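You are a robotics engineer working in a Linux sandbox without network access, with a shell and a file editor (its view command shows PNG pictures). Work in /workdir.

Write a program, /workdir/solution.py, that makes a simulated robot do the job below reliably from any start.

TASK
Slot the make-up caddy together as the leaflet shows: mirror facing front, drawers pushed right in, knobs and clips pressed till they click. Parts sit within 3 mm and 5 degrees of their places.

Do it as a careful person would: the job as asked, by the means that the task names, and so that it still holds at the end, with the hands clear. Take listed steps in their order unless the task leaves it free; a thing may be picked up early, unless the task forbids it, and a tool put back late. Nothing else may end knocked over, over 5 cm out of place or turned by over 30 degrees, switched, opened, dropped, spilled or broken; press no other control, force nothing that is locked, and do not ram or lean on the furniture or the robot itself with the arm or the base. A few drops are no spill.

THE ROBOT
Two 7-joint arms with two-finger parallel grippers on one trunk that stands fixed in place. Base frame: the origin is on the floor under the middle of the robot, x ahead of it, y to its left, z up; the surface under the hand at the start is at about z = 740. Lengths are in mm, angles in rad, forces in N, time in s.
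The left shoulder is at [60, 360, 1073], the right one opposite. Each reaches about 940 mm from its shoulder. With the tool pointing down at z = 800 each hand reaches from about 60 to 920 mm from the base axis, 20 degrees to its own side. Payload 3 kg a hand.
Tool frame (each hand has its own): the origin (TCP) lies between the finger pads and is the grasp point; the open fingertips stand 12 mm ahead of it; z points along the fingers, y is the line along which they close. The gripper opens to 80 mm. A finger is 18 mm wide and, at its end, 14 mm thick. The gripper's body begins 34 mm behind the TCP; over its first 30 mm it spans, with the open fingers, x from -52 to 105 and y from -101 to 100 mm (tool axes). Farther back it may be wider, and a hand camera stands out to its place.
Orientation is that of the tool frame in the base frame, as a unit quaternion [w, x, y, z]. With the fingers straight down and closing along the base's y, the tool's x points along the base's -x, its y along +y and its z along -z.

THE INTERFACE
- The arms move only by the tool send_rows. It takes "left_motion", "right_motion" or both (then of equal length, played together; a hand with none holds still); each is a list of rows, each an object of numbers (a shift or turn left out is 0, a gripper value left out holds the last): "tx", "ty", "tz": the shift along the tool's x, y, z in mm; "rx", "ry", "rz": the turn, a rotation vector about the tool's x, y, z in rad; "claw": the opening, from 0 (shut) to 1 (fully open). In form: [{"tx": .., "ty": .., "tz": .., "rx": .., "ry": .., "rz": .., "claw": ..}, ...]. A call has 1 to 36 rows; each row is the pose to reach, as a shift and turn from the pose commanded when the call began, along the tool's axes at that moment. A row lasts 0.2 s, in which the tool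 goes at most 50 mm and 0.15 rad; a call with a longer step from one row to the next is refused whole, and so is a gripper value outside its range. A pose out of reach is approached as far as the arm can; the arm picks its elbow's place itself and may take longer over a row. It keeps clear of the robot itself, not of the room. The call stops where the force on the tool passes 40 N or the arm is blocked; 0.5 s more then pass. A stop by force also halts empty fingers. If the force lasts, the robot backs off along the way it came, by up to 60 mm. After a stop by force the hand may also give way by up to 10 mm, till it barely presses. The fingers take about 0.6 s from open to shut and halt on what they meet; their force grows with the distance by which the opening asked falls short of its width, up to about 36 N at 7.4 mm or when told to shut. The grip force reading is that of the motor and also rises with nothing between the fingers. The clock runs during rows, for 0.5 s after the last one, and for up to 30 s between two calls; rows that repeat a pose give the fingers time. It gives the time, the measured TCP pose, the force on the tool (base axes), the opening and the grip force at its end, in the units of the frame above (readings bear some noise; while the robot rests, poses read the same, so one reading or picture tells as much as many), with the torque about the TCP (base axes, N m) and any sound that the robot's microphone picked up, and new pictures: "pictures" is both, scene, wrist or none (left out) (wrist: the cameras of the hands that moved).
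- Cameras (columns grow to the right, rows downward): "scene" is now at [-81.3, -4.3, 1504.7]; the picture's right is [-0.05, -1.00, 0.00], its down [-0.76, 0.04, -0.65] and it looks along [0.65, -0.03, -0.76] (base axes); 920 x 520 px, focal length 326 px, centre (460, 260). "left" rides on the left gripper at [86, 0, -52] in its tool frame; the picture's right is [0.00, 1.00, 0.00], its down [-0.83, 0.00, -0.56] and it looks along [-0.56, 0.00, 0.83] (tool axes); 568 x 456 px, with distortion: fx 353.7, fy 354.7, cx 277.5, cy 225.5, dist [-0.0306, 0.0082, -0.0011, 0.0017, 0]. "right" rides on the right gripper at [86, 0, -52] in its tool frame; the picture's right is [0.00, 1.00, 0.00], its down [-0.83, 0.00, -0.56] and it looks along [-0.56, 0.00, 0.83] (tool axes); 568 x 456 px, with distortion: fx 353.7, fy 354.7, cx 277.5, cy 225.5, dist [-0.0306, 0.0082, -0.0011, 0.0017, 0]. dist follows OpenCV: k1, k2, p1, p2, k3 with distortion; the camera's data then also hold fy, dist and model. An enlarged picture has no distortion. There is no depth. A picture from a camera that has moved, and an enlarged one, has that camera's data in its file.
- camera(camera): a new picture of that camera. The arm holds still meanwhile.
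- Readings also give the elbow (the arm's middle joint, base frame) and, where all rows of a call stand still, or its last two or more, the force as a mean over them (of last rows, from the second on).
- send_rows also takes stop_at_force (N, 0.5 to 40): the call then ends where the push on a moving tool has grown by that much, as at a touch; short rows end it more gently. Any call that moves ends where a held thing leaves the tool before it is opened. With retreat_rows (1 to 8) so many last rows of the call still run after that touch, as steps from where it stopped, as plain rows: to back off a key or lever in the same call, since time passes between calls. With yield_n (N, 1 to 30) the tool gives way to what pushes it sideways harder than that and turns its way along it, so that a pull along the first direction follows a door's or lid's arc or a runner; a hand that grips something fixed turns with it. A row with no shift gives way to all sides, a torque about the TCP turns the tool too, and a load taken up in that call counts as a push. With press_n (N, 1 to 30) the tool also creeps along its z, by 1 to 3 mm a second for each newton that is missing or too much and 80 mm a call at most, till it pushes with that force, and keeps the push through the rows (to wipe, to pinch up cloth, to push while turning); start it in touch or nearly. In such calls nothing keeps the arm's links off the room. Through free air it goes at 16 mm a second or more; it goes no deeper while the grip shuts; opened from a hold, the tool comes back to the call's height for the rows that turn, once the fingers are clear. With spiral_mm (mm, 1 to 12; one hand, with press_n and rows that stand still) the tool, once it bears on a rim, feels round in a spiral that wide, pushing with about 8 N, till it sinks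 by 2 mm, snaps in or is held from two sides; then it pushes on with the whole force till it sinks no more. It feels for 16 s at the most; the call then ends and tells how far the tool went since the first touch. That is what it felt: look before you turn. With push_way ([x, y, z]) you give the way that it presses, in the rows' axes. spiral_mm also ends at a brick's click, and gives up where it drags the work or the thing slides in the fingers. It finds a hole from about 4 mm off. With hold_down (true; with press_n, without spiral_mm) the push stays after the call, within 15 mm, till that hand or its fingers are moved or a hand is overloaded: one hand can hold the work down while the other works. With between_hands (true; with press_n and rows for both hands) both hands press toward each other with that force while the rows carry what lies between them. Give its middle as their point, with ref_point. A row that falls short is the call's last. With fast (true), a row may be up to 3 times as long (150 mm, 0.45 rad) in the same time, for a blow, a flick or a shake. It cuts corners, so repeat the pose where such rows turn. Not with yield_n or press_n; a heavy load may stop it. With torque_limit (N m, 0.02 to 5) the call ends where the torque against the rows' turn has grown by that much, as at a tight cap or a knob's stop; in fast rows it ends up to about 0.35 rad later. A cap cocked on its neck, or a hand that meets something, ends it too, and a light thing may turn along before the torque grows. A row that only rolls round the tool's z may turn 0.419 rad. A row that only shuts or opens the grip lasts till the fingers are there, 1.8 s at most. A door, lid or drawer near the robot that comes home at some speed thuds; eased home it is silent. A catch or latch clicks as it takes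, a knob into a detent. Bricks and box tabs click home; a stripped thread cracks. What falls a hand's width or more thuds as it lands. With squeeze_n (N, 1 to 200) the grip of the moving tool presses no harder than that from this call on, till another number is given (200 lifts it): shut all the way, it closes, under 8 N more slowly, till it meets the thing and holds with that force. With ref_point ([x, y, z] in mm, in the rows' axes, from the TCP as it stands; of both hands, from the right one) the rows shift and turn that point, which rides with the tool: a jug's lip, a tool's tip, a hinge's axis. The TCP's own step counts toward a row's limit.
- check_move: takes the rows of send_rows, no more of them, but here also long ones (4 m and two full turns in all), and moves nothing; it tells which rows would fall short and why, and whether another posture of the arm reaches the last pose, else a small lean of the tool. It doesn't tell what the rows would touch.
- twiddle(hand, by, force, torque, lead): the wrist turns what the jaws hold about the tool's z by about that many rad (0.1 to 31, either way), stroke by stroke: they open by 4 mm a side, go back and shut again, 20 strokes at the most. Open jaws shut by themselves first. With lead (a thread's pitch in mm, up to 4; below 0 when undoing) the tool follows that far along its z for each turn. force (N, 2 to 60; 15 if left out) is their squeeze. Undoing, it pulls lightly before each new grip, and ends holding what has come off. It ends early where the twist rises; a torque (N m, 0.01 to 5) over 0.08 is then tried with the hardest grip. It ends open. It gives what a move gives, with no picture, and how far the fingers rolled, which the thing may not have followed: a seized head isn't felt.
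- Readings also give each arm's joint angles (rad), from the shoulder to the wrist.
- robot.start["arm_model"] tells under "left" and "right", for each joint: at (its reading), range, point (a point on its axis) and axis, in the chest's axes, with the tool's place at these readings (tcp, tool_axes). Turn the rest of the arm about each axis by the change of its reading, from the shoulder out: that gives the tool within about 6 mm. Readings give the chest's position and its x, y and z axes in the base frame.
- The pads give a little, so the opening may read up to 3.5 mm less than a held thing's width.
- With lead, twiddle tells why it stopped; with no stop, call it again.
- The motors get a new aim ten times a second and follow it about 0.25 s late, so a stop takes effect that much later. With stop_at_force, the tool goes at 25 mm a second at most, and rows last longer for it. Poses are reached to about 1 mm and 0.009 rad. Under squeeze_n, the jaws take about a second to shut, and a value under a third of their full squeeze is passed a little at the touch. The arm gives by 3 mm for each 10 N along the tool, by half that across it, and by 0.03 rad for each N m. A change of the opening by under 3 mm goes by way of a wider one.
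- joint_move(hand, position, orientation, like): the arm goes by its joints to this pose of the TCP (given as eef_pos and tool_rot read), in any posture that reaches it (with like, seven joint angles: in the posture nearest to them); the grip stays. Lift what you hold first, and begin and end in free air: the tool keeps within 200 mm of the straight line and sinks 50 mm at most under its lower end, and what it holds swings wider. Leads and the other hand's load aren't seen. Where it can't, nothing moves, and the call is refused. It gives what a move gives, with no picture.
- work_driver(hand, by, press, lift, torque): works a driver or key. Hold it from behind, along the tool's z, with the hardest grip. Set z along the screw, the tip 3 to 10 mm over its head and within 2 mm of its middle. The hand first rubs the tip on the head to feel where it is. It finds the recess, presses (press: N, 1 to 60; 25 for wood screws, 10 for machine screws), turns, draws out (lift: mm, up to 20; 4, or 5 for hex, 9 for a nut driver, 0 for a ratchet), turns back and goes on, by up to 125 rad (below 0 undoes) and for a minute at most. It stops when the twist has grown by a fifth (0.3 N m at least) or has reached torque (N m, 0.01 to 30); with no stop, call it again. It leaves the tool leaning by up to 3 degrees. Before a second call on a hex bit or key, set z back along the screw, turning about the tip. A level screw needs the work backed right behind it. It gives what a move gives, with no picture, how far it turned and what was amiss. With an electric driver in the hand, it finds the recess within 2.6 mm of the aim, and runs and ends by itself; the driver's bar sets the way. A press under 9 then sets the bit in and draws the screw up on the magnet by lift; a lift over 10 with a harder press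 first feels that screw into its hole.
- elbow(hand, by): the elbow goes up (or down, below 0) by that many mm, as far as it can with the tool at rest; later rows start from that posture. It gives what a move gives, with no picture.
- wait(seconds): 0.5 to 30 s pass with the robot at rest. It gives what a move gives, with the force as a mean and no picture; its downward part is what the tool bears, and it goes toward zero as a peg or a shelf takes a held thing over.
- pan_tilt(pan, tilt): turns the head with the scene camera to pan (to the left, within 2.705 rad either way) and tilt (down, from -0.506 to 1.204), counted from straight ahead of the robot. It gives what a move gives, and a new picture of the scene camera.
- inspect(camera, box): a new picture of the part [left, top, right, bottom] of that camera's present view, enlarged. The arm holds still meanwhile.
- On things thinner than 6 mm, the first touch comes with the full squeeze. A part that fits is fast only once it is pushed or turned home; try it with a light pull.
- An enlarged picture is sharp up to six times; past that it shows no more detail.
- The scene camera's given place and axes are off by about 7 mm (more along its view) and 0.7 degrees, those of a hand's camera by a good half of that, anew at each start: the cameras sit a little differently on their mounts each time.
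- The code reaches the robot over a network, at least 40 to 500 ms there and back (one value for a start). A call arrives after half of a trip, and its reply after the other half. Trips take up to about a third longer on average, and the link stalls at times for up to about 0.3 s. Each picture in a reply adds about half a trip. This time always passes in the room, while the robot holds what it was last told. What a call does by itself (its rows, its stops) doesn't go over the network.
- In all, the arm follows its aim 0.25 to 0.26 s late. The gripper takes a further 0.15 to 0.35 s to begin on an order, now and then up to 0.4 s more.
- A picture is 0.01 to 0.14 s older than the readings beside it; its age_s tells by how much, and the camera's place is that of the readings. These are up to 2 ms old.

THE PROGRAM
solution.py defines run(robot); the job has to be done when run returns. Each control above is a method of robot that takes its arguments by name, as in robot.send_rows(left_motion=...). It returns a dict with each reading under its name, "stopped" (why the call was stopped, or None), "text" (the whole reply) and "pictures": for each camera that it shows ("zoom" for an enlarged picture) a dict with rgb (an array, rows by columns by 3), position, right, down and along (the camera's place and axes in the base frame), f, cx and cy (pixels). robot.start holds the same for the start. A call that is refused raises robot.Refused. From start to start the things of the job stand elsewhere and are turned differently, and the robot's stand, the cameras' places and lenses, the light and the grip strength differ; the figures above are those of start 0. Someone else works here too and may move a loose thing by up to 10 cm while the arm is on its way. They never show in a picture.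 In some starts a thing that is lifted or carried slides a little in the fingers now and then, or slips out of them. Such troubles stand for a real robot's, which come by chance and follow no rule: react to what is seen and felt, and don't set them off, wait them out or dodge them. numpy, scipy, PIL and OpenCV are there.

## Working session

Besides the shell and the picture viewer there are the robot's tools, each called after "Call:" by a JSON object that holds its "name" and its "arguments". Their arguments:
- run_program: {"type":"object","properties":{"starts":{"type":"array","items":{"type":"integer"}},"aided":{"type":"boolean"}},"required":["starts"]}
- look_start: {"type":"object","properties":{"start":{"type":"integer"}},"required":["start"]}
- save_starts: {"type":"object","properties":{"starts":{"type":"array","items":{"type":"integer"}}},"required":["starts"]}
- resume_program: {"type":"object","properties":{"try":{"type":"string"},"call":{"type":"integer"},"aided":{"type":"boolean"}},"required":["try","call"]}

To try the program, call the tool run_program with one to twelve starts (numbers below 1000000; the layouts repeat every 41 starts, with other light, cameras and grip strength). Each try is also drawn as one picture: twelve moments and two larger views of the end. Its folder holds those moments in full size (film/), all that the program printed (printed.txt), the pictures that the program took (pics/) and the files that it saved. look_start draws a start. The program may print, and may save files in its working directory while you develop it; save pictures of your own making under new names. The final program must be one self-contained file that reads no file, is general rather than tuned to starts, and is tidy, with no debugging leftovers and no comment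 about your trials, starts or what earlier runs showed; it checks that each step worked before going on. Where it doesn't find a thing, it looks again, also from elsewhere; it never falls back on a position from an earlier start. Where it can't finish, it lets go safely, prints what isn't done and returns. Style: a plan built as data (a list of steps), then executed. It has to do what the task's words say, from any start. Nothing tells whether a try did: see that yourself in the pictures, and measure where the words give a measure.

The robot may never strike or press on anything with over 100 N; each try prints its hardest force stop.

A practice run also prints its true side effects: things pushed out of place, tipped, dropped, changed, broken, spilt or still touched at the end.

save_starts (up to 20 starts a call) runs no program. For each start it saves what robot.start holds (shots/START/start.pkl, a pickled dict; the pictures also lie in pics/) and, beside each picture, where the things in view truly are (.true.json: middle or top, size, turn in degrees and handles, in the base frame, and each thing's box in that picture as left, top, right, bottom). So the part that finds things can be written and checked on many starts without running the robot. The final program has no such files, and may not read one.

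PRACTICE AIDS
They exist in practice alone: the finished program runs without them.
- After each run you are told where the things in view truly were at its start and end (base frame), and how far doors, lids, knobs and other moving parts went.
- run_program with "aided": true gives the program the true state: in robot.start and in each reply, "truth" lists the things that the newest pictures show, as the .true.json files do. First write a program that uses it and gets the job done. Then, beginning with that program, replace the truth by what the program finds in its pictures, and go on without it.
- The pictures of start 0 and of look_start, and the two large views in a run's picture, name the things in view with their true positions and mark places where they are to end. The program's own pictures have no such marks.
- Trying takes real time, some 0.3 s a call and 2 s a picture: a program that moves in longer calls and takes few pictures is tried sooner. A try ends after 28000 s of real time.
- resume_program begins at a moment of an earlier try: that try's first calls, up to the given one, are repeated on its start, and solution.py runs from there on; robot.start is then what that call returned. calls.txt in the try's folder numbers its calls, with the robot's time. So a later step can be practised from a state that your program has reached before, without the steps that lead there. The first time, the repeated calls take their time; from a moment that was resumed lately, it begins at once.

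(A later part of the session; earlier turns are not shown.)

```bash
cd /workdir; cat src/40_arms.py src/50_bench.py
```

```text
# ---------------------------------------------------------------------- arms and hands

ALONG_X = frame(rx=90, rz=90)       # lays an outline into the y-z plane; its z is then the tool's x
PALM_SOLIDS = [
    Prism([(-101, -40), (-101, -100), (101, -100), (101, -40), (93, -34), (-93, -34)], -21, 21, pose=ALONG_X),
    block(-25, 25, -101, 101, -100, -48), block(-31, 31, -60, 60, -108, -66), block(-52, -25, -17, 17, -80, -42),
    Prism([(25, -102), (40, -102), (85, -78), (85, -62), (25, -88)], -14, 14, pose=UPRIGHT),
    Prism(rounded(-46, 46, -46, 46, 40), -160, -108), block(-25, 25, 40, 88, -145, -108)]
CAMERA_BOX = block(76, 113, -22, 22, -84, -45)
FINGER_SOLIDS = [
    Prism([(-9, -6), (9, -6), (9, 9), (6, 12), (-6, 12), (-9, 9)], -14.5, 0, pose=UPRIGHT),
    Prism([(1, -3), (1, -34), (26, -34), (26, -28), (14.5, -3)], -10.5, 10.5, pose=ALONG_X)]
PALM = Shape(None, PALM_SOLIDS, step=0)
PALM_WITH_CAMERA = Shape(None, PALM_SOLIDS + [CAMERA_BOX], step=6)
FINGER = Shape(None, FINGER_SOLIDS, step=3)
FULL_OPENING = 80.
TIP = 13.       # just ahead of the fingertips


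def finger_poses(opening):
    return frame(y=opening / 2), frame(y=-opening / 2, rz=180)


class Arm:
    """The kinematics of one arm; all methods work on several postures at once."""
    STRETCHED, FOLDED = .467, 2.65      # the elbow's angle at full reach, and where the hand gets near the trunk

    def __init__(self, model, chest):
        self.at, (self.low, self.high) = np.array(model['at']), np.array(model['range']).T
        self.low[3] = self.STRETCHED - .05
        self.points, self.axes = place(chest, model['point']), unit(model['axis']) @ chest[:3, :3].T
        self.tool = chest @ aim(model['tcp'], model['tool_axes'][2], model['tool_axes'][1])
        self.barred = []        # postures that the robot has refused to take

    def forward(self, joints):
        """Tool poses, and each joint's point and axis."""
        pose = np.broadcast_to(np.eye(4), (len(joints), 4, 4))
        points, axes = [], []
        for point, axis, angle in zip(self.points, self.axes, (joints - self.at).T):
            points.append(pose[:, :3, :3] @ point + pose[:, :3, 3])
            axes.append(pose[:, :3, :3] @ axis)
            turn = twist(np.c_[np.zeros((len(joints), 3)), np.degrees(angle)[:, None] * axis])
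            turn[:, :3, 3] = point - turn[:, :3, :3] @ point
            pose = pose @ turn
        return pose @ self.tool, np.stack(points, 1), np.stack(axes, 1)

    def approach(self, joints, poses, rounds, margins, wish=0.):
        """Changes the postures as little as it takes to reach the poses. Returns them, and how awkward each is
        (infinite if its pose is out of reach). wish draws the swivel of the elbow back to the middle."""
        give = np.ones_like(joints)
        for _ in range(rounds):
            tool, points, axes = self.forward(joints)
            turn = Rotation.from_matrix(poses[:, :3, :3] @ np.swapaxes(tool[:, :3, :3], 1, 2)).as_rotvec()
            miss = np.c_[(poses - tool)[:, :3, 3] / 300, turn]
            if not wish and abs(miss).max() < 3e-4:
                break
            jacobian = np.concatenate([np.cross(axes, tool[:, None, :3, 3] - points) / 300, axes], 2)
            yielding = jacobian * give[..., None]
            inverse = yielding @ inv(np.swapaxes(jacobian, 1, 2) @ yielding + 5e-4 * np.eye(6))
            change = -wish * joints * [0, 0, .6, 0, .1, 0, 0]
            change += (inverse @ (miss - (change[:, None] @ jacobian)[:, 0])[..., None])[..., 0]
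            wanted = joints + change / np.maximum(abs(change).max(1, keepdims=True) / .4, 1)
            joints = np.clip(wanted, self.low + margins, self.high - margins)
            give = np.where(wanted == joints, np.minimum(give * 2, 1), .02)
        room = np.minimum(joints - self.low, self.high - joints).min(1)
        awkward = (.3 / np.maximum(room, .05) + joints[:, 2] ** 2 + np.maximum(abs(joints[:, 4]) - 1.2, 0)
                   + np.exp(-(joints[:, 5] / .25) ** 2) + 20 * np.maximum(joints[:, 3] - self.FOLDED, 0))
        for posture in self.barred:
            awkward += 10 * (abs(joints - posture).max(1) < .3)
        return joints, np.where((np.linalg.norm(miss, axis=1) < 2e-3) & (abs(joints[:, 2]) < 1), awkward, np.inf)

    def solve(self, poses):
        """Elbow-up postures for the tool poses, and how awkward each is."""
        poses = np.reshape(poses, (-1, 4, 4))
        ahead = poses[:, :3, 3] - 200 * poses[:, :3, 2] - self.points[0]
        joints = np.tile([0, .1, 0, 2., 0, 1., 0], (len(poses), 1))
        joints[:, 0] = np.arctan2(ahead[:, 1], ahead[:, 0])
        left = inv(self.forward(joints)[0]) @ poses
        joints[:, 6] = np.arctan2(left[:, 1, 0] - left[:, 0, 1], left[:, 0, 0] + left[:, 1, 1])
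        joints = self.approach(joints, poses, 22, np.r_[[.1] * 6, -99], wish=1)[0]
        middle = (self.low[6] + self.high[6]) / 2
        joints[:, 6] = (joints[:, 6] - middle + np.pi) % (2 * np.pi) - np.pi + middle
        return self.approach(joints, poses, 14, np.r_[[.1] * 6, .18])

    def follow(self, paths, joints=None):
        """The postures, and how awkward each is, along paths of tool poses; joints are those to begin with."""
        joints, awkward = self.solve(paths[:, 0]) if joints is None else (joints, np.zeros(len(joints)))
        stages = [(joints, awkward)]
        for poses in np.swapaxes(paths, 0, 1)[1:]:
            stages.append(self.approach(stages[-1][0], poses, 12, .07))
        return tuple(np.stack(results, 1) for results in zip(*stages))

    def balls(self, joints):
        """Centres and radii of balls that cover the links."""
        tool, points, axes = self.forward(joints)
        shoulder, elbow, wrist = points[:, 1], points[:, 3], points[:, 5]
        balls = [(shoulder + f * (elbow - shoulder), r) for f, r in ((.4, 95), (.7, 100), (1, 135))]
        balls += [(elbow + f * (wrist - elbow), r) for f, r in ((.25, 85), (.45, 85), (.65, 105), (.82, 115))]
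        balls += [(wrist + s * axes[:, 5], 62) for s in (-68, 0, 68)]
        balls += [(tool[:, :3, 3] - back * tool[:, :3, 2], 56) for back in (170, 210, 245)]
        return np.stack([centre for centre, _ in balls], 1), np.array([radius for _, radius in balls])


def read_pose(position, quaternion):
    pose = frame(*position)
    pose[:3, :3] = Rotation.from_quat(np.roll(quaternion, -1)).as_matrix()
    return pose


class Hand:
    """One hand: its latest readings and its plain moves."""

    def __init__(self, name, robot):
        self.name, self.robot, self.other, self.load, self.busy = name, robot, None, None, False
        start = robot.start
        chest = aim(start['chest position'], start['chest axes'][2], start['chest axes'][1])
        self.arm = Arm(start['arm_model'][name], chest)
        self.side = np.sign(self.arm.points[0, 1])
        self.read(start)
        self.aimed = self.pose      # the pose that it was last told to take
        self.heard = ''
        self.camera = Camera(name, robot, start['pictures'][name], self.pose)

    def read(self, reply):
        key = self.name + '_'
        self.pose = read_pose(reply[key + 'eef_pos'], reply[key + 'tool_rot'])
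        self.joints, self.force = np.array(reply[key + 'joint angles']), np.array(reply[key + 'wrist_force'])
        self.opening = reply[key + 'grip_width']

    def call(self, control, **arguments):
        """Uses a control of the robot, and tells whether it ran to its end."""
        try:
            self.reply = getattr(self.robot, control)(**arguments)
        except self.robot.Refused as refusal:
            raise Refusal(f'{control} was refused: {refusal}')
        for hand in (self, self.other):
            hand.read(self.reply)
            hand.heard += str(self.reply.get('heard') or '')
        if self.reply['stopped']:
            self.aimed = self.pose
        for hand in (self, self.other):
            if hand.load and hand.opening < 1.2:
                part, hand.load, self.aimed = hand.load, None, self.pose
                part.lose()
                raise Trouble(f'the {part.name} slipped out of the fingers')
        return not self.reply['stopped']

    def rows(self, rows, **options):
        return self.call('send_rows', **{self.name + '_motion': rows}, **options)

    def line(self, *poses, pace=20., **options):
        """Takes the tool through the poses on straight lines, at most pace mm a row."""
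        path = [self.aimed]
        for pose in poses:
            path.extend(between(path[-1], pose, pace, min(pace / 3 + .5, 6)))
        for first in range(0, len(path) - 1, 35):
            steps = untwist(inv(path[first]) @ np.array(path[first + 1:first + 36])) * np.repeat([1, np.pi / 180], 3)
            rows = [dict(zip(('tx', 'ty', 'tz', 'rx', 'ry', 'rz'), step)) for step in steps.tolist()]
            if not self.rows(rows + rows[-1:], **options):
                return False
            self.aimed = path[first + len(rows)]
        if gap(self.aimed, self.pose)[0] > 6 + .4 * np.linalg.norm(self.force):
            self.aimed = self.pose
            return False
        return True

    def trim(self, goal, within=.7):
        """Takes the tool to a goal near by, and tries again while it ends too far off."""
        for attempt in range(4):
            if np.all(np.less(gap(goal, self.pose), (within, .36 * within))):
                break
            if attempt:
                self.aimed = self.aimed @ twist(untwist(inv(self.aimed) @ self.pose) / 2)
            self.line(goal, pace=4)

    def ease(self):
        """Takes the push off whatever the hand bears on."""
        if np.linalg.norm(self.force) > 5:
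            self.line(self.pose, pace=2)

    def jump(self, pose, joints):
        """Goes to a pose by the joints."""
        quaternion = np.roll(Rotation.from_matrix(pose[:3, :3]).as_quat(), 1)
        try:
            arrived = self.call('joint_move', hand=self.name, position=pose[:3, 3].tolist(),
                                orientation=quaternion.tolist(), like=joints.tolist())
        except Refusal:
            self.arm.barred.append(joints)
            arrived = self.line(*self.arm.forward(np.linspace(self.joints, joints, 12)[1:-1])[0], pose)
        if not arrived:
            raise Trouble(f'the {self.name} arm was stopped on its way')
        self.aimed = pose

    def spread(self, opening):
        """Opens or shuts the fingers, and tells whether they got there or to a hold."""
        if opening and abs(opening - self.opening) < 1:
            return True
        return self.rows([{'claw': float(np.clip(opening / FULL_OPENING, 0, 1))}])

    def bodies(self, pose=None, joints=None):
        """The fingers, the links and the hand with its camera, as they are now or at that pose."""
        pose, joints = (self.pose, self.joints) if pose is None else (pose, joints)
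        centres, radii = self.arm.balls(joints[None])
        return [Body(self.name, FINGER, pose @ finger) for finger in finger_poses(self.opening)] + [
            Body(self.name, Shape(None, [Balls(centres[0], radii)], step=0), np.eye(4)),
            Body(self.name, PALM_WITH_CAMERA, pose)]

    def clearance(self, poses, joints, obstacles, within=10., opening=None):
        """How near the hand, its load and its arm come to the obstacles at each pose, up to within."""
        fingers = finger_poses(self.opening if opening is None else opening)
        skin = [PALM_WITH_CAMERA.skin, *[place(finger, FINGER.skin) for finger in fingers]]
        if self.load:
            skin.append(place(self.load.local, self.load.shape.skin))
        result = room_for(np.vstack(skin)[::5 if within > 15 else 1], poses, obstacles, within)
        centres, radii = self.arm.balls(joints)
        for body in obstacles:
            found = body.shape.nearness(place(inv(body.pose), centres.reshape(-1, 3)), within + radii.max())
            result = np.minimum(result, (found.reshape(len(poses), -1) - radii).min(1))
        return result

    @contextmanager
    def reserved(self):
        """Meanwhile the hand is not sent out of the other's way."""
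        before, self.busy = self.busy, True
        try:
            yield
        finally:
            self.busy = before

    @contextmanager
    def pretending(self, pose, joints):
        """Meanwhile the hand counts as being at that pose."""
        before, self.pose, self.joints = (self.pose, self.joints), pose, joints
        try:
            yield
        finally:
            self.pose, self.joints = before

    def picture(self, points):
        screens = self.bodies()[:2] + [Body(self.name, PALM, self.pose)] + self.other.bodies()
        return self.camera.picture(self.pose, points, screens)


class Camera:
    """A camera, and its pose on whatever carries it."""

    def __init__(self, name, robot, picture, carrier):
        self.name, self.robot, self.cast = name, robot, np.zeros(2)
        self.mount = inv(carrier) @ aim(picture['position'], picture['along'], picture['down'])
        self.focal, self.centre = picture['f'], np.array([picture['cx'], picture['cy']])
        self.size = np.array(picture['rgb'].shape[1::-1])

    def faces(self, carrier, point):
        x, y, z = place(inv(carrier @ self.mount), point)
        return np.hypot(x, y) < .5 * z < 250

    def picture(self, carrier, points, screens):
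        """An enlarged picture of the region that holds the points."""
        local = place(inv(carrier @ self.mount), points)
        pixels = local[:, :2] / np.maximum(local[:, 2:], 10) * self.focal + self.centre
        low, high = np.clip([pixels.min(0) - 10, pixels.max(0) + 10], 0, self.size)
        extent = self.size * np.clip(((high - low) / self.size).max(), 1 / 6, 1)
        corner = np.clip((low + high - extent) / 2, 0, self.size - extent)
        reply = self.robot.inspect(camera=self.name, box=[int(round(v)) for v in (*corner, *(corner + extent))])
        return View(reply['pictures']['zoom'], carrier @ self.mount, screens, self.cast)

    def balance(self, view, white, scene):
        """Learns the camera's colour cast from a white body."""
        tints = view.look_up(view.tint, view.project(view.skin_of([white], scene)[0])[0])
        self.cast = self.cast + np.clip(np.median(tints, 0) - TINTS['white'], -.1, .1)


# ---------------------------------------------------------------------- the bench

TABLE_LEVEL = 740.
DOWN = frame(ry=180)        # the tool pointing down and closing along y


class Bench:
    """Everything that is known about the room, and the moves and looks that need that knowledge."""

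    def __init__(self, robot, jobs):
        self.robot, self.jobs = robot, {job.part: job for job in jobs}
        self.left, self.right = Hand('left', robot), Hand('right', robot)
        self.hands = self.right.other, self.left.other = self.left, self.right
        self.head, self.racks = None, None
        self.things, self.surroundings = {}, []

    def __getitem__(self, name):
        return self.things[name]

    @property
    def scene(self):
        """The things whose places are known."""
        return [body for body in self.things.values() if body.known]

    def riders(self, body):
        """The body and all that rides on it."""
        return [body] + [rider for rider in self.things.values() if rider.parent is body]

    def imagined(self, poses):
        """The bench as it would be with the named things at these poses; None takes a thing away."""
        other = copy.copy(self)
        other.things = {**self.things, **{name: Body(name, self[name].shape, pose) for name, pose in poses.items()}}
        return other

    # ------------------------------------------------------------------ moving

    def obstacles(self, hand, ignore=()):
        return [Body(body.name, CUP_BERTH, body.pose) if body.shape is CUP and not body.parent else body
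                for body in self.scene + self.surroundings if body is not hand.load and body not in ignore]

    def free_way(self, hand, goal, posture):
        """Postures from over the hand to over the goal, with a free swing of the joints from each to the next."""
        obstacles = self.obstacles(hand) + hand.other.bodies()

        def passable(poses, joints):
            (postures,), (awkward,) = hand.arm.follow(poses[None], joints[None])
            space = hand.clearance(poses, postures, obstacles, 12)
            return postures, np.isfinite(awkward) & (space > min(space[poses[:, 2, 3].argmin()], 10) - 2) & (space > -3)

        def rise(pose, joints, level):
            if pose[2, 3] < level - 15:
                poses = np.array([pose, *between(pose, raised(pose, level - pose[2, 3]), 25)])
                postures, free = passable(poses, joints)
                for last in range(np.argmin([*free[1:], False]), 0, -1):
                    if pose is not goal or passable(poses[last::-1], postures[last])[1].all():
                        return poses[last], postures[last]
            return pose, joints

        def swings(first, last, least, wanted):
            joints = np.linspace(first, last, int(abs(last - first).max() / .07) + 8)
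            space = hand.clearance(hand.arm.forward(joints)[0], joints, obstacles, 30)
            ramp = 2. * np.arange(len(joints)) - 1
            return np.all(space > np.clip(np.minimum(space[0] + ramp, space[-1] + ramp[::-1]), least, wanted))

        ends = []
        for level in (0, *np.arange(160, 480, 45) + TABLE_LEVEL):
            ends.append((rise(hand.pose, hand.joints, level), rise(goal, posture, level)))
            if swings(ends[-1][0][1], ends[-1][1][1], 17, 26):
                return ends[-1]
        detours = hand.arm.solve([frame(x, hand.side * y, TABLE_LEVEL + 380) @ DOWN
                                  for x in (500, 350) for y in (200, 380)])[0]
        detours[:, 6] = (hand.joints[6] + posture[6]) / 2
        for detour, (first, last) in itertools.product([(), *zip(zip(hand.arm.forward(detours)[0], detours))], ends[::-2]):
            stops = first, *detour, last
            if all(swings(a[1], b[1], 0, 12) for a, b in zip(stops, stops[1:])):
                return stops
        return None

    def travel(self, hand, goal):
        """Takes the hand to the goal through free air; an idle other hand makes way."""
        other = hand.other
        joints, awkward = hand.arm.solve(goal)
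        if np.isinf(awkward[0]):
            raise NoWay(f'a place is out of the {hand.name} hand\'s reach')
        crowded = hand.clearance(goal[None], joints, other.bodies(), 70)[0] < 70
        way = None if crowded and not other.busy else self.free_way(hand, goal, joints[0])
        if not way and not other.busy:
            with hand.reserved():
                self.park(other)
            way = self.free_way(hand, goal, joints[0])
        if not way:
            raise NoWay(f'there is no free way for the {hand.name} hand')
        (top, _), *stops = way
        if top is hand.pose or hand.line(top):
            for pose, posture in stops:
                hand.jump(pose, posture)
            if pose is goal or hand.line(goal):
                return
        raise Trouble(f'the {hand.name} hand met something on its way')

    @staticmethod
    def parking(hand):
        return frame(340, hand.side * 390, TABLE_LEVEL + 400) @ DOWN

    def park(self, hand):
        if gap(hand.pose, self.parking(hand))[0] > 20:
            self.travel(hand, self.parking(hand))

    # ------------------------------------------------------------------ looking

    def vantage(self, hand, points, headings=range(-180, 180, 20), slopes=(56, 40), distances=(270,),
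                avoid=(), screens=(), merit=lambda eye: 0):
        """The tool pose from which the hand's camera sees the points best, or None."""
        middle, points = points.mean(0), thinned(points, 150)
        eyes = []
        for turn, slope, distance in itertools.product(headings, slopes, distances):
            way = frame(ry=slope, rz=turn)
            eyes.append(aim(middle - distance * way[:3, 0], way[:3, 0], way[:3, 2]))
        poses = np.array(eyes) @ inv(hand.camera.mount)
        joints, awkward = hand.arm.solve(poses)
        obstacles = self.obstacles(hand) + list(avoid)
        screens = [body for body in self.scene if body.parent not in self.hands] + list(screens)
        ranked = []
        for k in np.flatnonzero(np.isfinite(awkward)):
            shown = 1 - hidden_from(eyes[k][:3, 3], points, screens).mean()
            effort = .04 * awkward[k] + .03 * abs(joints[k] - hand.joints).max()
            ranked.append((shown * (1 + merit(eyes[k][:3, 3])) - effort, k))
        for _, k in sorted(ranked, reverse=True):
            if hand.clearance(poses[k:k + 1], joints[k:k + 1], obstacles, 40, FULL_OPENING)[0] > 32 and (
                    not hand.other.busy or self.free_way(hand, poses[k], joints[k])):
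                return poses[k]
        return None

    def look(self, hand, points, margin=15., **wishes):
        """Goes to a good vantage and returns a picture of the points, or None if there is no vantage."""
        pose = self.vantage(hand, points, **wishes)
        if pose is None:
            return None
        try:
            self.travel(hand, pose)
        except NoWay:
            return None
        if not hand.load:
            hand.spread(FULL_OPENING)
        return hand.picture(padded(points, margin))

    def look_with_either(self, points, margin=15., **wishes):
        """Like look, with whichever hand is free and nearest."""
        middle = points.mean(0)
        hands = sorted(self.hands, key=lambda hand: (bool(hand.load), np.linalg.norm(hand.arm.points[0] - middle)))
        views = (self.look(hand, points, margin, **wishes) for hand in hands if not hand.busy)
        return next(filter(None, views), None)

    def look_round(self, points, margin, distance):
        """Pictures of the points from three sides that differ as much as they can."""
        middle, views = points.mean(0), []

        def unlike(eye):
            return 3 * min([1] + [np.linalg.norm(unit(eye - middle) - unit(view.pose[:3, 3] - middle)) for view in views])

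        for _ in range(3):
            view = self.look_with_either(points, margin, headings=range(-180, 180, 30), slopes=(56, 40, 75),
                                         distances=(distance,), merit=unlike)
            views += [view] if view else []
        return views

    def head_picture(self, points):
        return self.head.picture(np.eye(4), points, self.left.bodies() + self.right.bodies())

    # ------------------------------------------------------------------ finding

    def work_area(self, points):
        local = place(inv(self.racks), points)[..., :2]
        return ((local > np.array(WORK_AREA)[:, 0]) & (local < np.array(WORK_AREA)[:, 1])).all(-1)

    def sweep(self, spot, radius):
        """Pictures of patches of the table, with each patch's middle and radius; the first are round the spot."""
        def patch(centre, half):
            return centre + half * np.array([(x, y, 0) for x in (-1, 0, 1) for y in (-1, 0, 1)])

        spot = np.r_[spot[:2], self.racks[2, 3]]
        centres = place(self.racks, [(x, y, 0) for x in (-100, -280, -460) for y in range(-380, 420, 195)])
        centres = [spot, *sorted(centres, key=lambda centre: np.linalg.norm(centre - spot))]
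        for count, centre in enumerate(centres):
            if count < 2:
                for hand in self.hands:
                    if not hand.busy:
                        self.park(hand)
                middle, reach = (place(self.racks, (-250, 0, 0)), 520) if count else (spot, radius)
                yield [self.head_picture(patch(middle, reach))], middle, reach
            yield self.look_round(patch(centre, 70), 90, 370), centre, 160

    def seek(self, body, views, spot, radius, hint=None):
        group = self.riders(body)
        others = [thing for thing in self.scene + self.surroundings[1:] if thing not in group]
        spot = np.r_[spot[:2], self.racks[2, 3]]
        return seek(group, views, others, spot, radius, self.work_area, hint) if views else (0., None)

    def examine(self, body, pose):
        """Looks at a find from near by and from several sides, and keeps it if those pictures bear it out."""
        size = body.shape.size
        for _ in range(2):
            body.pose = pose
            before = body.middle
            views = self.look_round(body.points, 25 + size / 6, 230 + size / 2)
            body.lose()
            quality, pose = self.seek(body, views, before, 20 + size / 4, pose)
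            if quality < .25:
                return
            if quality > .45 and np.linalg.norm(place(pose, body.shape.middle) - before) < 25 + size / 6:
                body.pose = pose
                return self.orient(body, views) if len(self.riders(body)) == 1 else None

    def orient(self, body, views=()):
        """Where a body's outline is the same two ways round, its mark tells which way it is."""
        mark, ways = body.shape.mark, [body.pose, body.pose @ body.shape.flip]
        if mark is None:
            body.pose = max(ways, key=lambda pose: pose[2, 2])
            return

        def evidence(pose, view):
            body.pose = pose
            if view is None or mark_contrast(view, body, self.scene) is None:
                return 0
            fit([Guess([body], (6, 6, 2, .3, .3, 1.5))], [view], self.scene)
            return (mark_contrast(view, body, self.scene) or MARK_CONTRAST) - MARK_CONTRAST

        ways.sort(key=lambda pose: pose[:3, :3] @ mark[0, 6:9] @ (.3, 0, -1))
        score = sum(evidence(ways[0], view) - evidence(ways[1], view) for view in views)
        for pose in ways:
            if abs(score) < .08:
                body.pose = pose
                points, normal = place(pose, mark[:, :3] + mark[:, 6:9]), pose[:3, :3] @ mark[0, 6:9]
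                view = self.look_with_either(points, body.shape.size / 2, merit=lambda eye: unit(eye - points[0]) @ normal)
                score += evidence(ways[0], view) - evidence(ways[1], view)
        body.pose = ways[int(score < 0)]

    def locate(self, bodies, spot, radius=200., closely=True):
        """Finds the bodies, wherever on the table they are and however they lie."""
        for body in bodies:
            body.lose()
        for views, centre, reach in self.sweep(spot, radius):
            for body in bodies:
                if body.local is None:
                    quality, pose = self.seek(body, views, centre, reach)
                    if closely and quality > .15:
                        self.examine(body, pose)
                    elif quality > .45:
                        body.pose = pose
                        self.orient(body)
            if all(body.local is not None for body in bodies):
                return
        raise Missing('not found: ' + ', '.join(body.name for body in bodies if body.local is None))
```

```bash
cd /workdir; cat src/60_survey.py src/70_take.py src/72_regrasp.py src/75_turn.py
```

```text
# ---------------------------------------------------------------------- getting to know the bench

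LARGE_THINGS = {'base': BASE, 'lower drawer': DRAWER, 'upper drawer': DRAWER, 'cup': CUP,
                'shelf': SHELF, 'window board': WINDOW_BOARD}
SMALL_THINGS = {'left clip': CLIP, 'right clip': CLIP, 'lower knob': KNOB, 'upper knob': KNOB}


def racked(bench):
    """The racks and the parts that stand in them."""
    return [body for name, *_ in RACKS for body in bench.riders(bench[name])]


def set_racks(bench, pose):
    bench.racks = pose
    for name, _, local, _ in RACKS:
        bench[name].pose = pose @ local
    bench.surroundings = [Body(name, Shape(None, [solid], step=0), pose) for name, solid in SURROUNDINGS]


def find_racks(bench):
    """Slides the racks' colours over the whole table, then fits their edges."""
    for hand in bench.hands:
        hand.line(raised(hand.pose, max(TABLE_LEVEL + 330 - hand.pose[2, 3], 1)))
        bench.park(hand)
    for name, shape, _, parts in RACKS:
        bench.things[name] = Body(name, shape)
        bench.things.update({part: Body(part, form, pose, bench[name]) for part, form, pose in parts})
    grid = twist([(x, y, TABLE_LEVEL, 0, 0, turn) for x in range(550, 1050, 10) for y in range(-400, 300, 10)
                  for turn in (-12, -6, 0, 6, 12)])
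    group = racked(bench)
    for pan in (0, -.4, .4):
        picture = bench.robot.pan_tilt(pan=pan, tilt=.85)['pictures']['scene']
        bench.head = Camera('scene', bench.robot, picture, np.eye(4))
        set_racks(bench, grid[0])
        view = View(picture, bench.head.mount)
        set_racks(bench, grid[colour_match(view, group, grid @ RACKS[0][2]).argmax()])
        view = bench.head_picture(padded(np.vstack([body.points for body in group]), 25))
        guess = Guess(group, (8, 8, 5, .5, .5, 2))
        if fit([guess], [view], group) > .45:
            seen = guess.motion(guess.step) @ bench.racks
            set_racks(bench, levelled(seen, TABLE_LEVEL))
            bench.head.mount = bench.racks @ inv(seen) @ bench.head.mount
            bench.head.balance(bench.head_picture(bench['left post wall'].points), bench['left post wall'], group)
            return
    raise Trouble('the racks with the parts were not found')


def sight_base(bench, hand):
    """The base as the hand's camera sees it from several sides: tool poses and the base in the camera's frame."""
    base, sightings = bench['base'], []
    ahead = np.degrees(np.arctan2(*(base.middle - hand.arm.points[0])[1::-1]))
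    for turn, slope in ((0, 56), (-70, 45), (-35, 80), (70, 45), (35, 70), (0, 36)):
        view = bench.look(hand, base.points, headings=[ahead + turn * f for f in (1, .75, .5)],
                          slopes=(slope,), distances=(260, 320))
        if view and fit([Guess([base], (7, 7, 4, .5, .5, 1.5))], [view], bench.scene) > .55:
            if not sightings:
                hand.camera.balance(view, base, bench.scene)
            sightings.append((hand.pose, inv(view.pose) @ base.pose))
        elif view:
            bench.locate([base], base.middle, 280, closely=False)
            sightings = []
    return sightings


def calibrate(bench):
    """Finds how the cameras really sit on the hands: every view of the base must put it in the same place."""
    base, hands = bench['base'], bench.hands
    corners = np.array([(x, y, 0) for x in (-90, 90) for y in (-50, 50)])
    for _ in range(3):
        sightings = [sight_base(bench, hand) for hand in hands]
        start = levelled(base.pose, TABLE_LEVEL + 12)

        def misfit(steps):
            *mounts, shift = twist(steps.reshape(3, 6))
            off = [place(tool @ hand.camera.mount @ mount @ seen, corners) - place(start @ shift, corners)
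                   for hand, mount, some in zip(hands, mounts, sightings) for tool, seen in some]
            return np.r_[np.ravel(off) / .4, steps / np.r_[4, 4, 5, .6, .6, .6, 4, 4, 5, .6, .6, .6, 50, 50, 3, .03, .03, 20]]

        result = least_squares(misfit, np.zeros(18))
        if min(map(len, sightings)) >= 4 and np.std(result.fun[:-18]) * .4 < .6:
            for hand, step in zip(hands, result.x.reshape(3, 6)):
                hand.camera.mount = hand.camera.mount @ twist(step)
            base.pose = start @ twist(result.x[12:])
            return
    raise Trouble('the hand cameras could not be calibrated')


def survey(bench):
    """Finds every thing, and brings the three cameras into agreement."""
    find_racks(bench)
    bench.things.update({name: Body(name, shape) for name, shape in {**LARGE_THINGS, **SMALL_THINGS}.items()})
    bench.locate([bench['base']], place(bench.racks, (-280, 0, 0)), 300, closely=False)
    calibrate(bench)
    group = racked(bench)
    views = [bench.look(hand, np.vstack([body.points for body in bench.riders(bench[name])]), distances=(330,))
             for hand, name in ((bench.right, 'back rack'), (bench.left, 'wall rack'))]
    guess = Guess(group, (10, 10, 1, .05, .05, 1))
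    if not all(views) or fit([guess], views, bench.scene) < .5:
        raise Trouble('the racks were not seen from near by')
    seen = guess.motion(guess.step) @ bench.racks
    bench.head.mount = seen @ inv(bench.racks) @ bench.head.mount
    set_racks(bench, levelled(seen, bench['base'].pose[2, 3] - 12))
    bench.orient(bench['mirror'])
    bench.locate([bench[name] for name in LARGE_THINGS if name != 'base'], place(bench.racks, (-200, 0, 0)), 400)
    bench.locate([bench[name] for name in SMALL_THINGS], place(bench.racks, (-130, 0, 0)), 170)


# ---------------------------------------------------------------------- taking a part

SMALL = 50          # the size that knobs and clips stay under
AWKWARD = -7        # a grasp of less merit is worth the trouble of moving the thing first
FINGER_MARGIN, HAND_MARGIN = 3, 15      # kept between the fingers of the two hands, and between their other parts


@dataclass
class Grasp:
    pose: np.ndarray        # of the tool, in the part's frame
    width: float
    opening: float          # of the fingers as they come and go
    cost: float
    turn: float             # about the part's z; the part is the same when turned by that
    lean: float             # how far a board tips in its rack as the fingers shut
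    leeway: float = 2.      # how far off the width may be

    def seat(self, part):
        """The part's pose as this grasp takes it."""
        foot = part.shape.low[2] + 8
        return part.pose @ frame(z=foot, rx=self.lean) @ frame(z=-foot, rz=self.turn)


def grips(spots, tilts, width=5., yaw=0., back=0., spare=12., turns=(0,), leans=(0,)):
    """Grasps from above at the spots, closing along the part's y turned by yaw, tilted about that line and drawn
    back along the fingers. Earlier spots and tilts are preferred."""
    return [Grasp(backed(frame(*spot, ry=tilt, rz=yaw) @ frame(ry=180, rz=spin), back),
                  width, width + spare + 2.5 * abs(lean), .15 * (i + j) + .3 * abs(lean), turn, lean)
            for (i, spot), (j, tilt), spin, turn, lean
            in itertools.product(enumerate(spots), enumerate(tilts), (0, 180), turns, leans)]


def touches(spots, tilts, yaw=0.):
    """Like grips, but with the shut fingers' tips on the spots."""
    return grips(spots, tilts, width=0, yaw=yaw, back=TIP, spare=0)


def best_grasp(bench, hand, part, grasps, later, along=()):
    """The merit of the grasp that leaves most room and suits the arm best, and that grasp.
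    It has to suit the part's later poses too; along are the bodies that move along to there."""
    if not grasps:
        return -np.inf, None
    taking = np.array([[backed(g.seat(part) @ g.pose, d) for d in (70, 25, 0)] for g in grasps])
    using = np.array([[pose @ g.pose for pose in later] + [backed(later[-1] @ g.pose, d) for d in (30, 70)] for g in grasps])
    poses = np.concatenate([taking, using], 1)
    legs = [poses] if np.allclose(later[0], part.pose) else [taking, using]
    joints, awkward = (np.concatenate(results, 1) for results in zip(*map(hand.arm.follow, legs)))
    bounds = -np.array([g.cost for g in grasps]) - .8 * awkward.max(1)
    holder = hand.other.bodies() if part.parent is hand.other else []
    stages = (slice(0, 3), bench.obstacles(hand, [part]) + holder), (slice(3, None), bench.obstacles(hand, [part, *along]))
    best = -np.inf, None
    for k in np.argsort(-bounds):
        if bounds[k] <= best[0]:
            break
        room = 5
        for stage, obstacles in stages:
            if room > .7:
                room = min(room, *hand.clearance(poses[k, stage], joints[k, stage], obstacles, 5, grasps[k].opening))
        if room > .7:
            best = max(best, (bounds[k] - (5 - room) ** 2 / 3, grasps[k]), key=lambda rated: rated[0])
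    return best


def recheck(bench, part, views):
    """Fits a part that is about to be gripped to new pictures, and tells whether it is still there."""
    if part.parent in bench.hands:
        guess = Guess([part], in_hand_spread(part) + [.5, .5, .5, .2, .2, .2], part.parent.pose)
    elif part.parent:
        fit([Guess(bench.riders(part.parent), (2, 2, .7, .1, .1, .3))], views, bench.scene)
        guess = Guess([part], (1, .6, .4, 1, .3, .4), part.pose)
    else:
        guess = Guess([part], (3, 3, .3, .1, .1, 3))
    return fit([guess], views, bench.scene) > .5


def in_hand_spread(part):
    """How a part may be off between the pads, along the tool's axes."""
    return np.array([1, .3, 1, .4, .5, .4] if part.shape.size < SMALL else [2, .3, 2, .4, 2, .4])


def close_on(hand, part, grasp):
    """Takes the open fingers in and shuts them. Tells whether they hold the part; if not, they are drawn back."""
    goal = grasp.seat(part) @ grasp.pose
    hand.spread(grasp.opening)
    hand.line(backed(goal, 22), pace=12)
    if hand.line(goal, pace=4, stop_at_force=6):
        hand.trim(goal, 1.4)
    else:
        hand.line(backed(hand.pose, .7), pace=2)
    if gap(hand.pose, goal)[0] < 3.5 and hand.spread(0) and abs(hand.opening + .5 - grasp.width) < grasp.leeway:
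        off = untwist(inv(hand.pose) @ goal) * [1, 0, 1, 0, 1, 0]
        part.parent, part.local = hand, twist(off) @ inv(grasp.pose)
        hand.load, hand.grasp, hand.heard, hand.other.heard = part, grasp, '', ''
        return True
    hand.spread(grasp.opening)
    hand.line(backed(goal, 60), pace=8)
    return False


def grip(bench, hand, part, grasps, later, along=()):
    """Grips the part in a way that also suits its later poses."""
    for attempt in range(6):
        grasp = best_grasp(bench, hand, part, grasps, later, along)[1]
        if not grasp:
            raise Trouble(f'there is no room to grip the {part.name}')
        before, others = part.middle, [other for other in grasps if other is not grasp]
        try:
            bench.travel(hand, backed(grasp.seat(part) @ grasp.pose, 70))
        except NoWay:
            grasps = others
            continue
        hand.spread(max(grasp.opening, 50))
        cameras = [hand] + [hand.other] * (part.parent is hand.other)
        if not recheck(bench, part, [camera.picture(padded(part.points, 15)) for camera in cameras]):
            if part.parent is hand.other:
                break
            bench.locate([part], part.middle)
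        elif np.linalg.norm(part.middle - before) < 6:
            if close_on(hand, part, grasp):
                return
            if attempt and not part.parent:
                bench.locate([part], part.middle)
    raise Trouble(f'the {part.name} could not be gripped')


def way_out(bench, hand):
    """The direction in which the load gets clear: upward, unless something is in the way there. Also tells if it is."""
    obstacles, part = bench.obstacles(hand), hand.load

    def jammed(points):
        return np.any([body.shape.nearness(place(inv(body.pose), points), 1) < -1.2 for body in obstacles], 0)

    ways = unit([part.pose[:3, 2] if hand.grasp.lean else (0, 0, 1)]
                + [(x, y, z) for z in (1, 0) for x in (-1, 0, 1) for y in (-1, 0, 1) if x or y])
    points = part.points[~jammed(part.points)]
    jams = [jammed((points + way * np.arange(5, 45, 5)[:, None, None]).reshape(-1, 3)).mean() for way in ways]
    best = np.argmin(jams + .004 * (np.arange(len(ways)) > 0))
    return ways[best], best > 0


def take(bench, hand, part, grasps, later):
    """Grips the part and lifts it clear."""
    holder = part.parent
    grip(bench, hand, part, grasps, later)
    for _ in range(5):
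        way, sideways = way_out(bench, hand)
        if not hand.line(shifted(hand.aimed, 28 * way), pace=4, stop_at_force=12):
            hand.ease()
            let_go(hand, holder)
            raise Trouble(f'the {part.name} is stuck')
        if not sideways:
            return


def let_go(hand, onto):
    """Leaves the load to a body or to the table, and draws the hand back."""
    part, hand.load = hand.load, None
    part.ride_on(onto)
    hand.spread(hand.grasp.opening)
    hand.line(backed(hand.aimed, 25), pace=5)
    hand.line(backed(hand.aimed, 45))


# ---------------------------------------------------------------------- changing the grip on a part

@lru_cache
def all_grasps(shape):
    """Grasps from all round, between faces that lie across one of the shape's axes."""
    found = []
    for closing, tilt in itertools.product((frame(), frame(rz=90), frame(rx=90)), range(0, 360, 15)):
        axes = closing @ frame(ry=tilt)
        skin = place(inv(axes), shape.skin)
        skin = skin[np.argsort(skin[:, 1])]
        spots = spaced([skin[:, 0].min() - 8], [skin[:, 0].max() + 8], min(shape.size / 8, 8))[:, 0]
        for x, depth in itertools.product(spots, (4, 9, 16)):
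            strip = skin[abs(skin[:, 0] - x) < 11]
            tip = strip[:, 2].min() + depth
            strip = strip[strip[:, 2] < tip + 1]
            for piece in np.split(strip, np.flatnonzero(np.diff(strip[:, 1]) > 22) + 1):
                low, high = piece[[0, -1], 1]
                touched = piece[(abs(piece[:, 0] - x) < 8) & (piece[:, 2] < tip - .5)]
                one, other = (touched[abs(touched[:, 1] - side) < .5, ::2] for side in (low, high))
                facing = one[(np.linalg.norm(one[:, None] - other, axis=2) < 2.2).any(1)]
                if 3 < high - low < 75 and len(facing) > 3 and np.ptp(facing, axis=0).min() > 1.9:
                    pose = axes @ frame(x, (low + high) / 2, tip - 12)
                    cost = (15 / (2 + np.linalg.norm(np.ptp(facing, axis=0))) + (high - low > 68)
                            + np.linalg.norm(pose[:3, 3] - shape.middle) / 120)
                    found += [Grasp(pose @ frame(rz=spin), high - low, min(high - low + 12, FULL_OPENING), cost, 0, 0, 2.5)
                              for spin in (0, 180)]
    room = room_for(thinned(shape.skin, 300), inv(np.array([g.pose for g in found])),
                    [Body('hand', PALM_WITH_CAMERA, np.eye(4))], 5)
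    return [grasp for grasp, space in zip(found, room) if space > 4]


def hand_room(grasps, pose, obstacles, within, back=0., shut=False):
    """For each grasp of a thing at that pose, how near the fingers come to the obstacles, and how near the palm."""
    tools = np.array([backed(pose @ frame(rz=grasp.turn) @ grasp.pose, back) for grasp in grasps])
    fingers = tools[:, None] @ np.array([finger_poses(grasp.width if shut else grasp.opening) for grasp in grasps])
    return (room_for(thinned(FINGER.skin, 150), fingers.reshape(-1, 4, 4), obstacles, within).reshape(-1, 2).min(1),
            room_for(thinned(PALM_WITH_CAMERA.skin, 300), tools, obstacles, within))


def cheapest(grasps, most):
    """Some of the grasps, spread over all of them but mostly cheap ones."""
    order = np.argsort([grasp.cost for grasp in grasps] + np.random.default_rng(0).gumbel(size=len(grasps)) / 2)
    return [grasps[k] for k in order[:most]]


def roomy(grasps, pose, obstacles):
    """Those grasps of a thing at that pose that come from above and leave the hand clear of the obstacles."""
    grasps = [grasp for grasp in grasps if (pose @ grasp.pose)[2, 2] < -.2]
    room = np.min(hand_room(grasps, pose, obstacles, 2), 0) if grasps else []
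    return [grasp for grasp, space in zip(grasps, room) if space > .7]


def beside(held, grasps):
    """Those of the grasps by which one hand can come and go while the other does so by held; tight ones cost more."""
    if not grasps:
        return []
    tool = frame(rz=held.turn) @ held.pose
    palm = [Body('hand', PALM_WITH_CAMERA, tool)]
    fingers = [Body('finger', FINGER, backed(tool, back) @ finger)
               for opening, back in ((held.width, 0), (held.opening, 0), (held.opening, 25)) for finger in finger_poses(opening)]
    room = np.min(hand_room(grasps, np.eye(4), palm, 45), 0) - HAND_MARGIN
    for back, shut in ((0, True), (0, False), (25, False)):
        fingers_room, palm_room = hand_room(grasps, np.eye(4), fingers, 45, back, shut)
        room = np.min([room, fingers_room - FINGER_MARGIN, palm_room - HAND_MARGIN], 0)
    return [replace(grasp, cost=grasp.cost + 3 * np.exp(-space / 8)) for grasp, space in zip(grasps, room) if space > 0]


def leaving_free(grasps, wanted):
    """Those of the grasps that leave one of the wanted grasps free for the other hand."""
    found = {}
    for other in cheapest(wanted, 6):
        found = {**{id(grasp.pose): grasp for grasp in beside(other, grasps)}, **found}
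    return list(found.values())


def meeting(bench, giver, grasps, later):
    """A pose for the giver in which the other hand can take its load over, and the grasp for that; or None."""
    taker, part, count = giver.other, giver.load, 4000
    dice = np.random.default_rng(int(giver.reply['clock']))
    picks = dice.integers(len(grasps), size=count)
    spots = dice.uniform((380, -220, TABLE_LEVEL + 170), (620, 220, TABLE_LEVEL + 380), (count, 3))
    poses = twist(np.c_[spots, Rotation.random(count, random_state=dice).as_rotvec(degrees=True)]) @ frame(*-part.shape.middle)
    giving, taking = poses @ inv(part.local), poses @ np.array([frame(rz=g.turn) @ g.pose for g in grasps])[picks]
    costs = np.array([grasp.cost for grasp in grasps])[picks] + spots[:, 2] / 150
    inward = sum(tools[:, :3, 2] @ (.3, -.6 * hand.side, -.7) for hand, tools in ((giver, giving), (taker, taking)))
    some = np.argsort(costs / 8 - inward)[:400]
    postures, awkward = giver.arm.solve(giving[some])
    costs = costs[some] + awkward + taker.arm.solve(taking[some])[1]
    failures = np.zeros(len(grasps))
    for k in np.argsort(costs)[:np.isfinite(costs).sum()]:
        pose, pick = giving[some[k]], picks[some[k]]
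        away = np.array([[pose, backed(pose, 70)]])
        (joints,), (awkward,) = giver.arm.follow(away, postures[k:k + 1])
        if failures[pick] > 2 or failures.sum() > 40 or np.isinf(awkward[1]) or (
                giver.clearance(away[0], joints, bench.obstacles(giver), 40).min() < 30):
            continue
        with giver.pretending(pose, postures[k]):
            start = backed(taking[some[k]], 70)
            if best_grasp(bench, taker, part, [grasps[pick]], later or [part.pose])[0] > AWKWARD * 2 and (
                    bench.free_way(taker, start, taker.arm.solve(start)[0][0])):
                return pose, grasps[pick]
        failures[pick] += 1
    return None


def hand_over(bench, job):
    """Passes a part to the other hand, which takes it as its job wants or else so that the first hand can.
    Tells whether there was a way to."""
    part = bench[job.part]
    giver, taker = part.parent, part.parent.other
    held = replace(giver.grasp, pose=inv(part.local), turn=0)
    wanted = [grasp for grasp in job.grasps if not grasp.lean]

    def choices():
        if taker.name in job.hands:
            yield beside(held, wanted), job.path(bench['base'].pose)
        free = beside(held, cheapest(all_grasps(part.shape), 600))
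        yield leaving_free(free, wanted) if giver.name in job.hands else free, None

    bench.park(taker)
    for grasps, later in choices():
        found = grasps and meeting(bench, giver, grasps, later)
        if found:
            bench.travel(giver, found[0])
            with giver.reserved():
                grip(bench, taker, part, [found[1]], later or [part.pose])
            let_go(giver, taker)
            return True
    return False


def pick_up(bench, job):
    """Takes a part that lies awkwardly by any grasp, best by one that leaves the job's grasps free for the other hand."""
    part = bench[job.part]
    grasps = cheapest(roomy(all_grasps(part.shape), part.pose, bench.obstacles(bench.left, [part])), 200)
    handy = leaving_free(grasps, [grasp for grasp in job.grasps if not grasp.lean])
    choices = [(hand, grasps, 0) for hand in bench.hands] + [
        (hand, handy, 4) for hand in bench.hands if hand.other.name in job.hands]
    hand, grasps, _ = max(choices, key=lambda choice: best_grasp(bench, choice[0], part, choice[1], [part.pose])[0] + choice[2])
    take(bench, hand, part, grasps, [part.pose])


# ---------------------------------------------------------------------- turning the caddy

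WORK_SPOT = np.array([485., -65.])      # where both hands get at the caddy well, its front to the right
BASE_RIM = BASE.skin[BASE.skin[:, 2] == -4]


def choose_site(bench, movable=()):
    """The place nearest to the work spot that is free of all but the movable shapes."""
    base = bench['base']
    sites = twist([(x, y, base.pose[2, 3], 0, 0, 0) for x in range(455, 520, 10) for y in range(-145, 10, 10)])
    others = [body for body in bench.scene if body not in bench.riders(base) and body.shape not in movable]
    cost = np.linalg.norm(sites[:, :2, 3] - WORK_SPOT, axis=1) + 8 * (25 - room_for(BASE_RIM, sites, others, 25))
    return sites[cost.argmin()]


def sliding_way(bench, site):
    """Poses of the base on a short and free way over the table to the site."""
    base, dice = bench['base'], np.random.default_rng(0)
    others = [body for body in bench.scene if body not in bench.riders(base)]
    start, end = np.r_[base.pose[:2, 3], heading(base.pose)], np.r_[site[:2, 3], 0]
    ways = []
    for count in range(400):
        end[2] = count % 2 * np.sign(start[2]) * 360
        stops = [start + f * (end - start) + np.r_[dice.normal(size=2) * count / 6, 0]
                 for f in np.sort(dice.choice([0, dice.random(), 1], 2))]
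        corners = np.array([start, *stops, end])
        lengths = np.linalg.norm(np.diff(corners, axis=0) * [1, 1, 2.4], axis=1)
        steps = np.vstack([np.linspace(a, b, int(n / 12) + 2)[1:] for a, b, n in zip(corners, corners[1:], lengths)])
        poses = twist(np.c_[steps[:, :2], np.tile([site[2, 3], 0, 0], (len(steps), 1)), steps[:, 2]])
        room = room_for(BASE_RIM, np.array([base.pose, *poses]), others, 25)
        wanted = np.minimum(room[0] + 3 * np.arange(len(room)), min(room[-1], 20))
        if bench.work_area(poses[:, :3, 3] - [130, 0, 0]).all():
            ways.append((lengths.sum() + 150 * np.maximum(wanted - room, 0).max(), poses))
    if not ways:
        raise Trouble('there is no way to slide the base')
    return min(ways, key=lambda way: way[0])[1]


def turn_caddy(bench, handle, grasps):
    """Slides the base to its site by a wall that stands in it, with as many grips as the wrist needs."""
    base, handle, site = bench['base'], bench[handle], choose_site(bench)
    for _ in range(5):
        distance, angle = gap(base.pose, site)
        if distance < 8 and angle < 3:
            return
        whole_way, caddy = sliding_way(bench, site), bench.riders(base)
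        for share, hand in itertools.product((1, .6, .3), bench.hands):
            way = whole_way[:int(np.ceil(share * len(whole_way)))]
            later = [handle.pose, *thinned(way, 12) @ handle.local]
            if best_grasp(bench, hand, handle, grasps, later, caddy)[1]:
                break
        bench.park(hand.other)
        grip(bench, hand, handle, grasps, later, caddy)
        held = inv(base.pose) @ hand.aimed
        hand.line(*(way @ held), pace=5, stop_at_force=15)
        base.pose = levelled(hand.pose @ inv(held), base.pose[2, 3])
        let_go(hand, base)
        view = bench.look(hand, base.points, distances=(300,))
        if not view or fit([Guess(caddy, ON_TABLE * [3, 3, 1, 1, 1, 4])], [view], bench.scene) < .55:
            bench.locate([base], base.middle)
    raise Trouble('the base could not be turned to its site')
```

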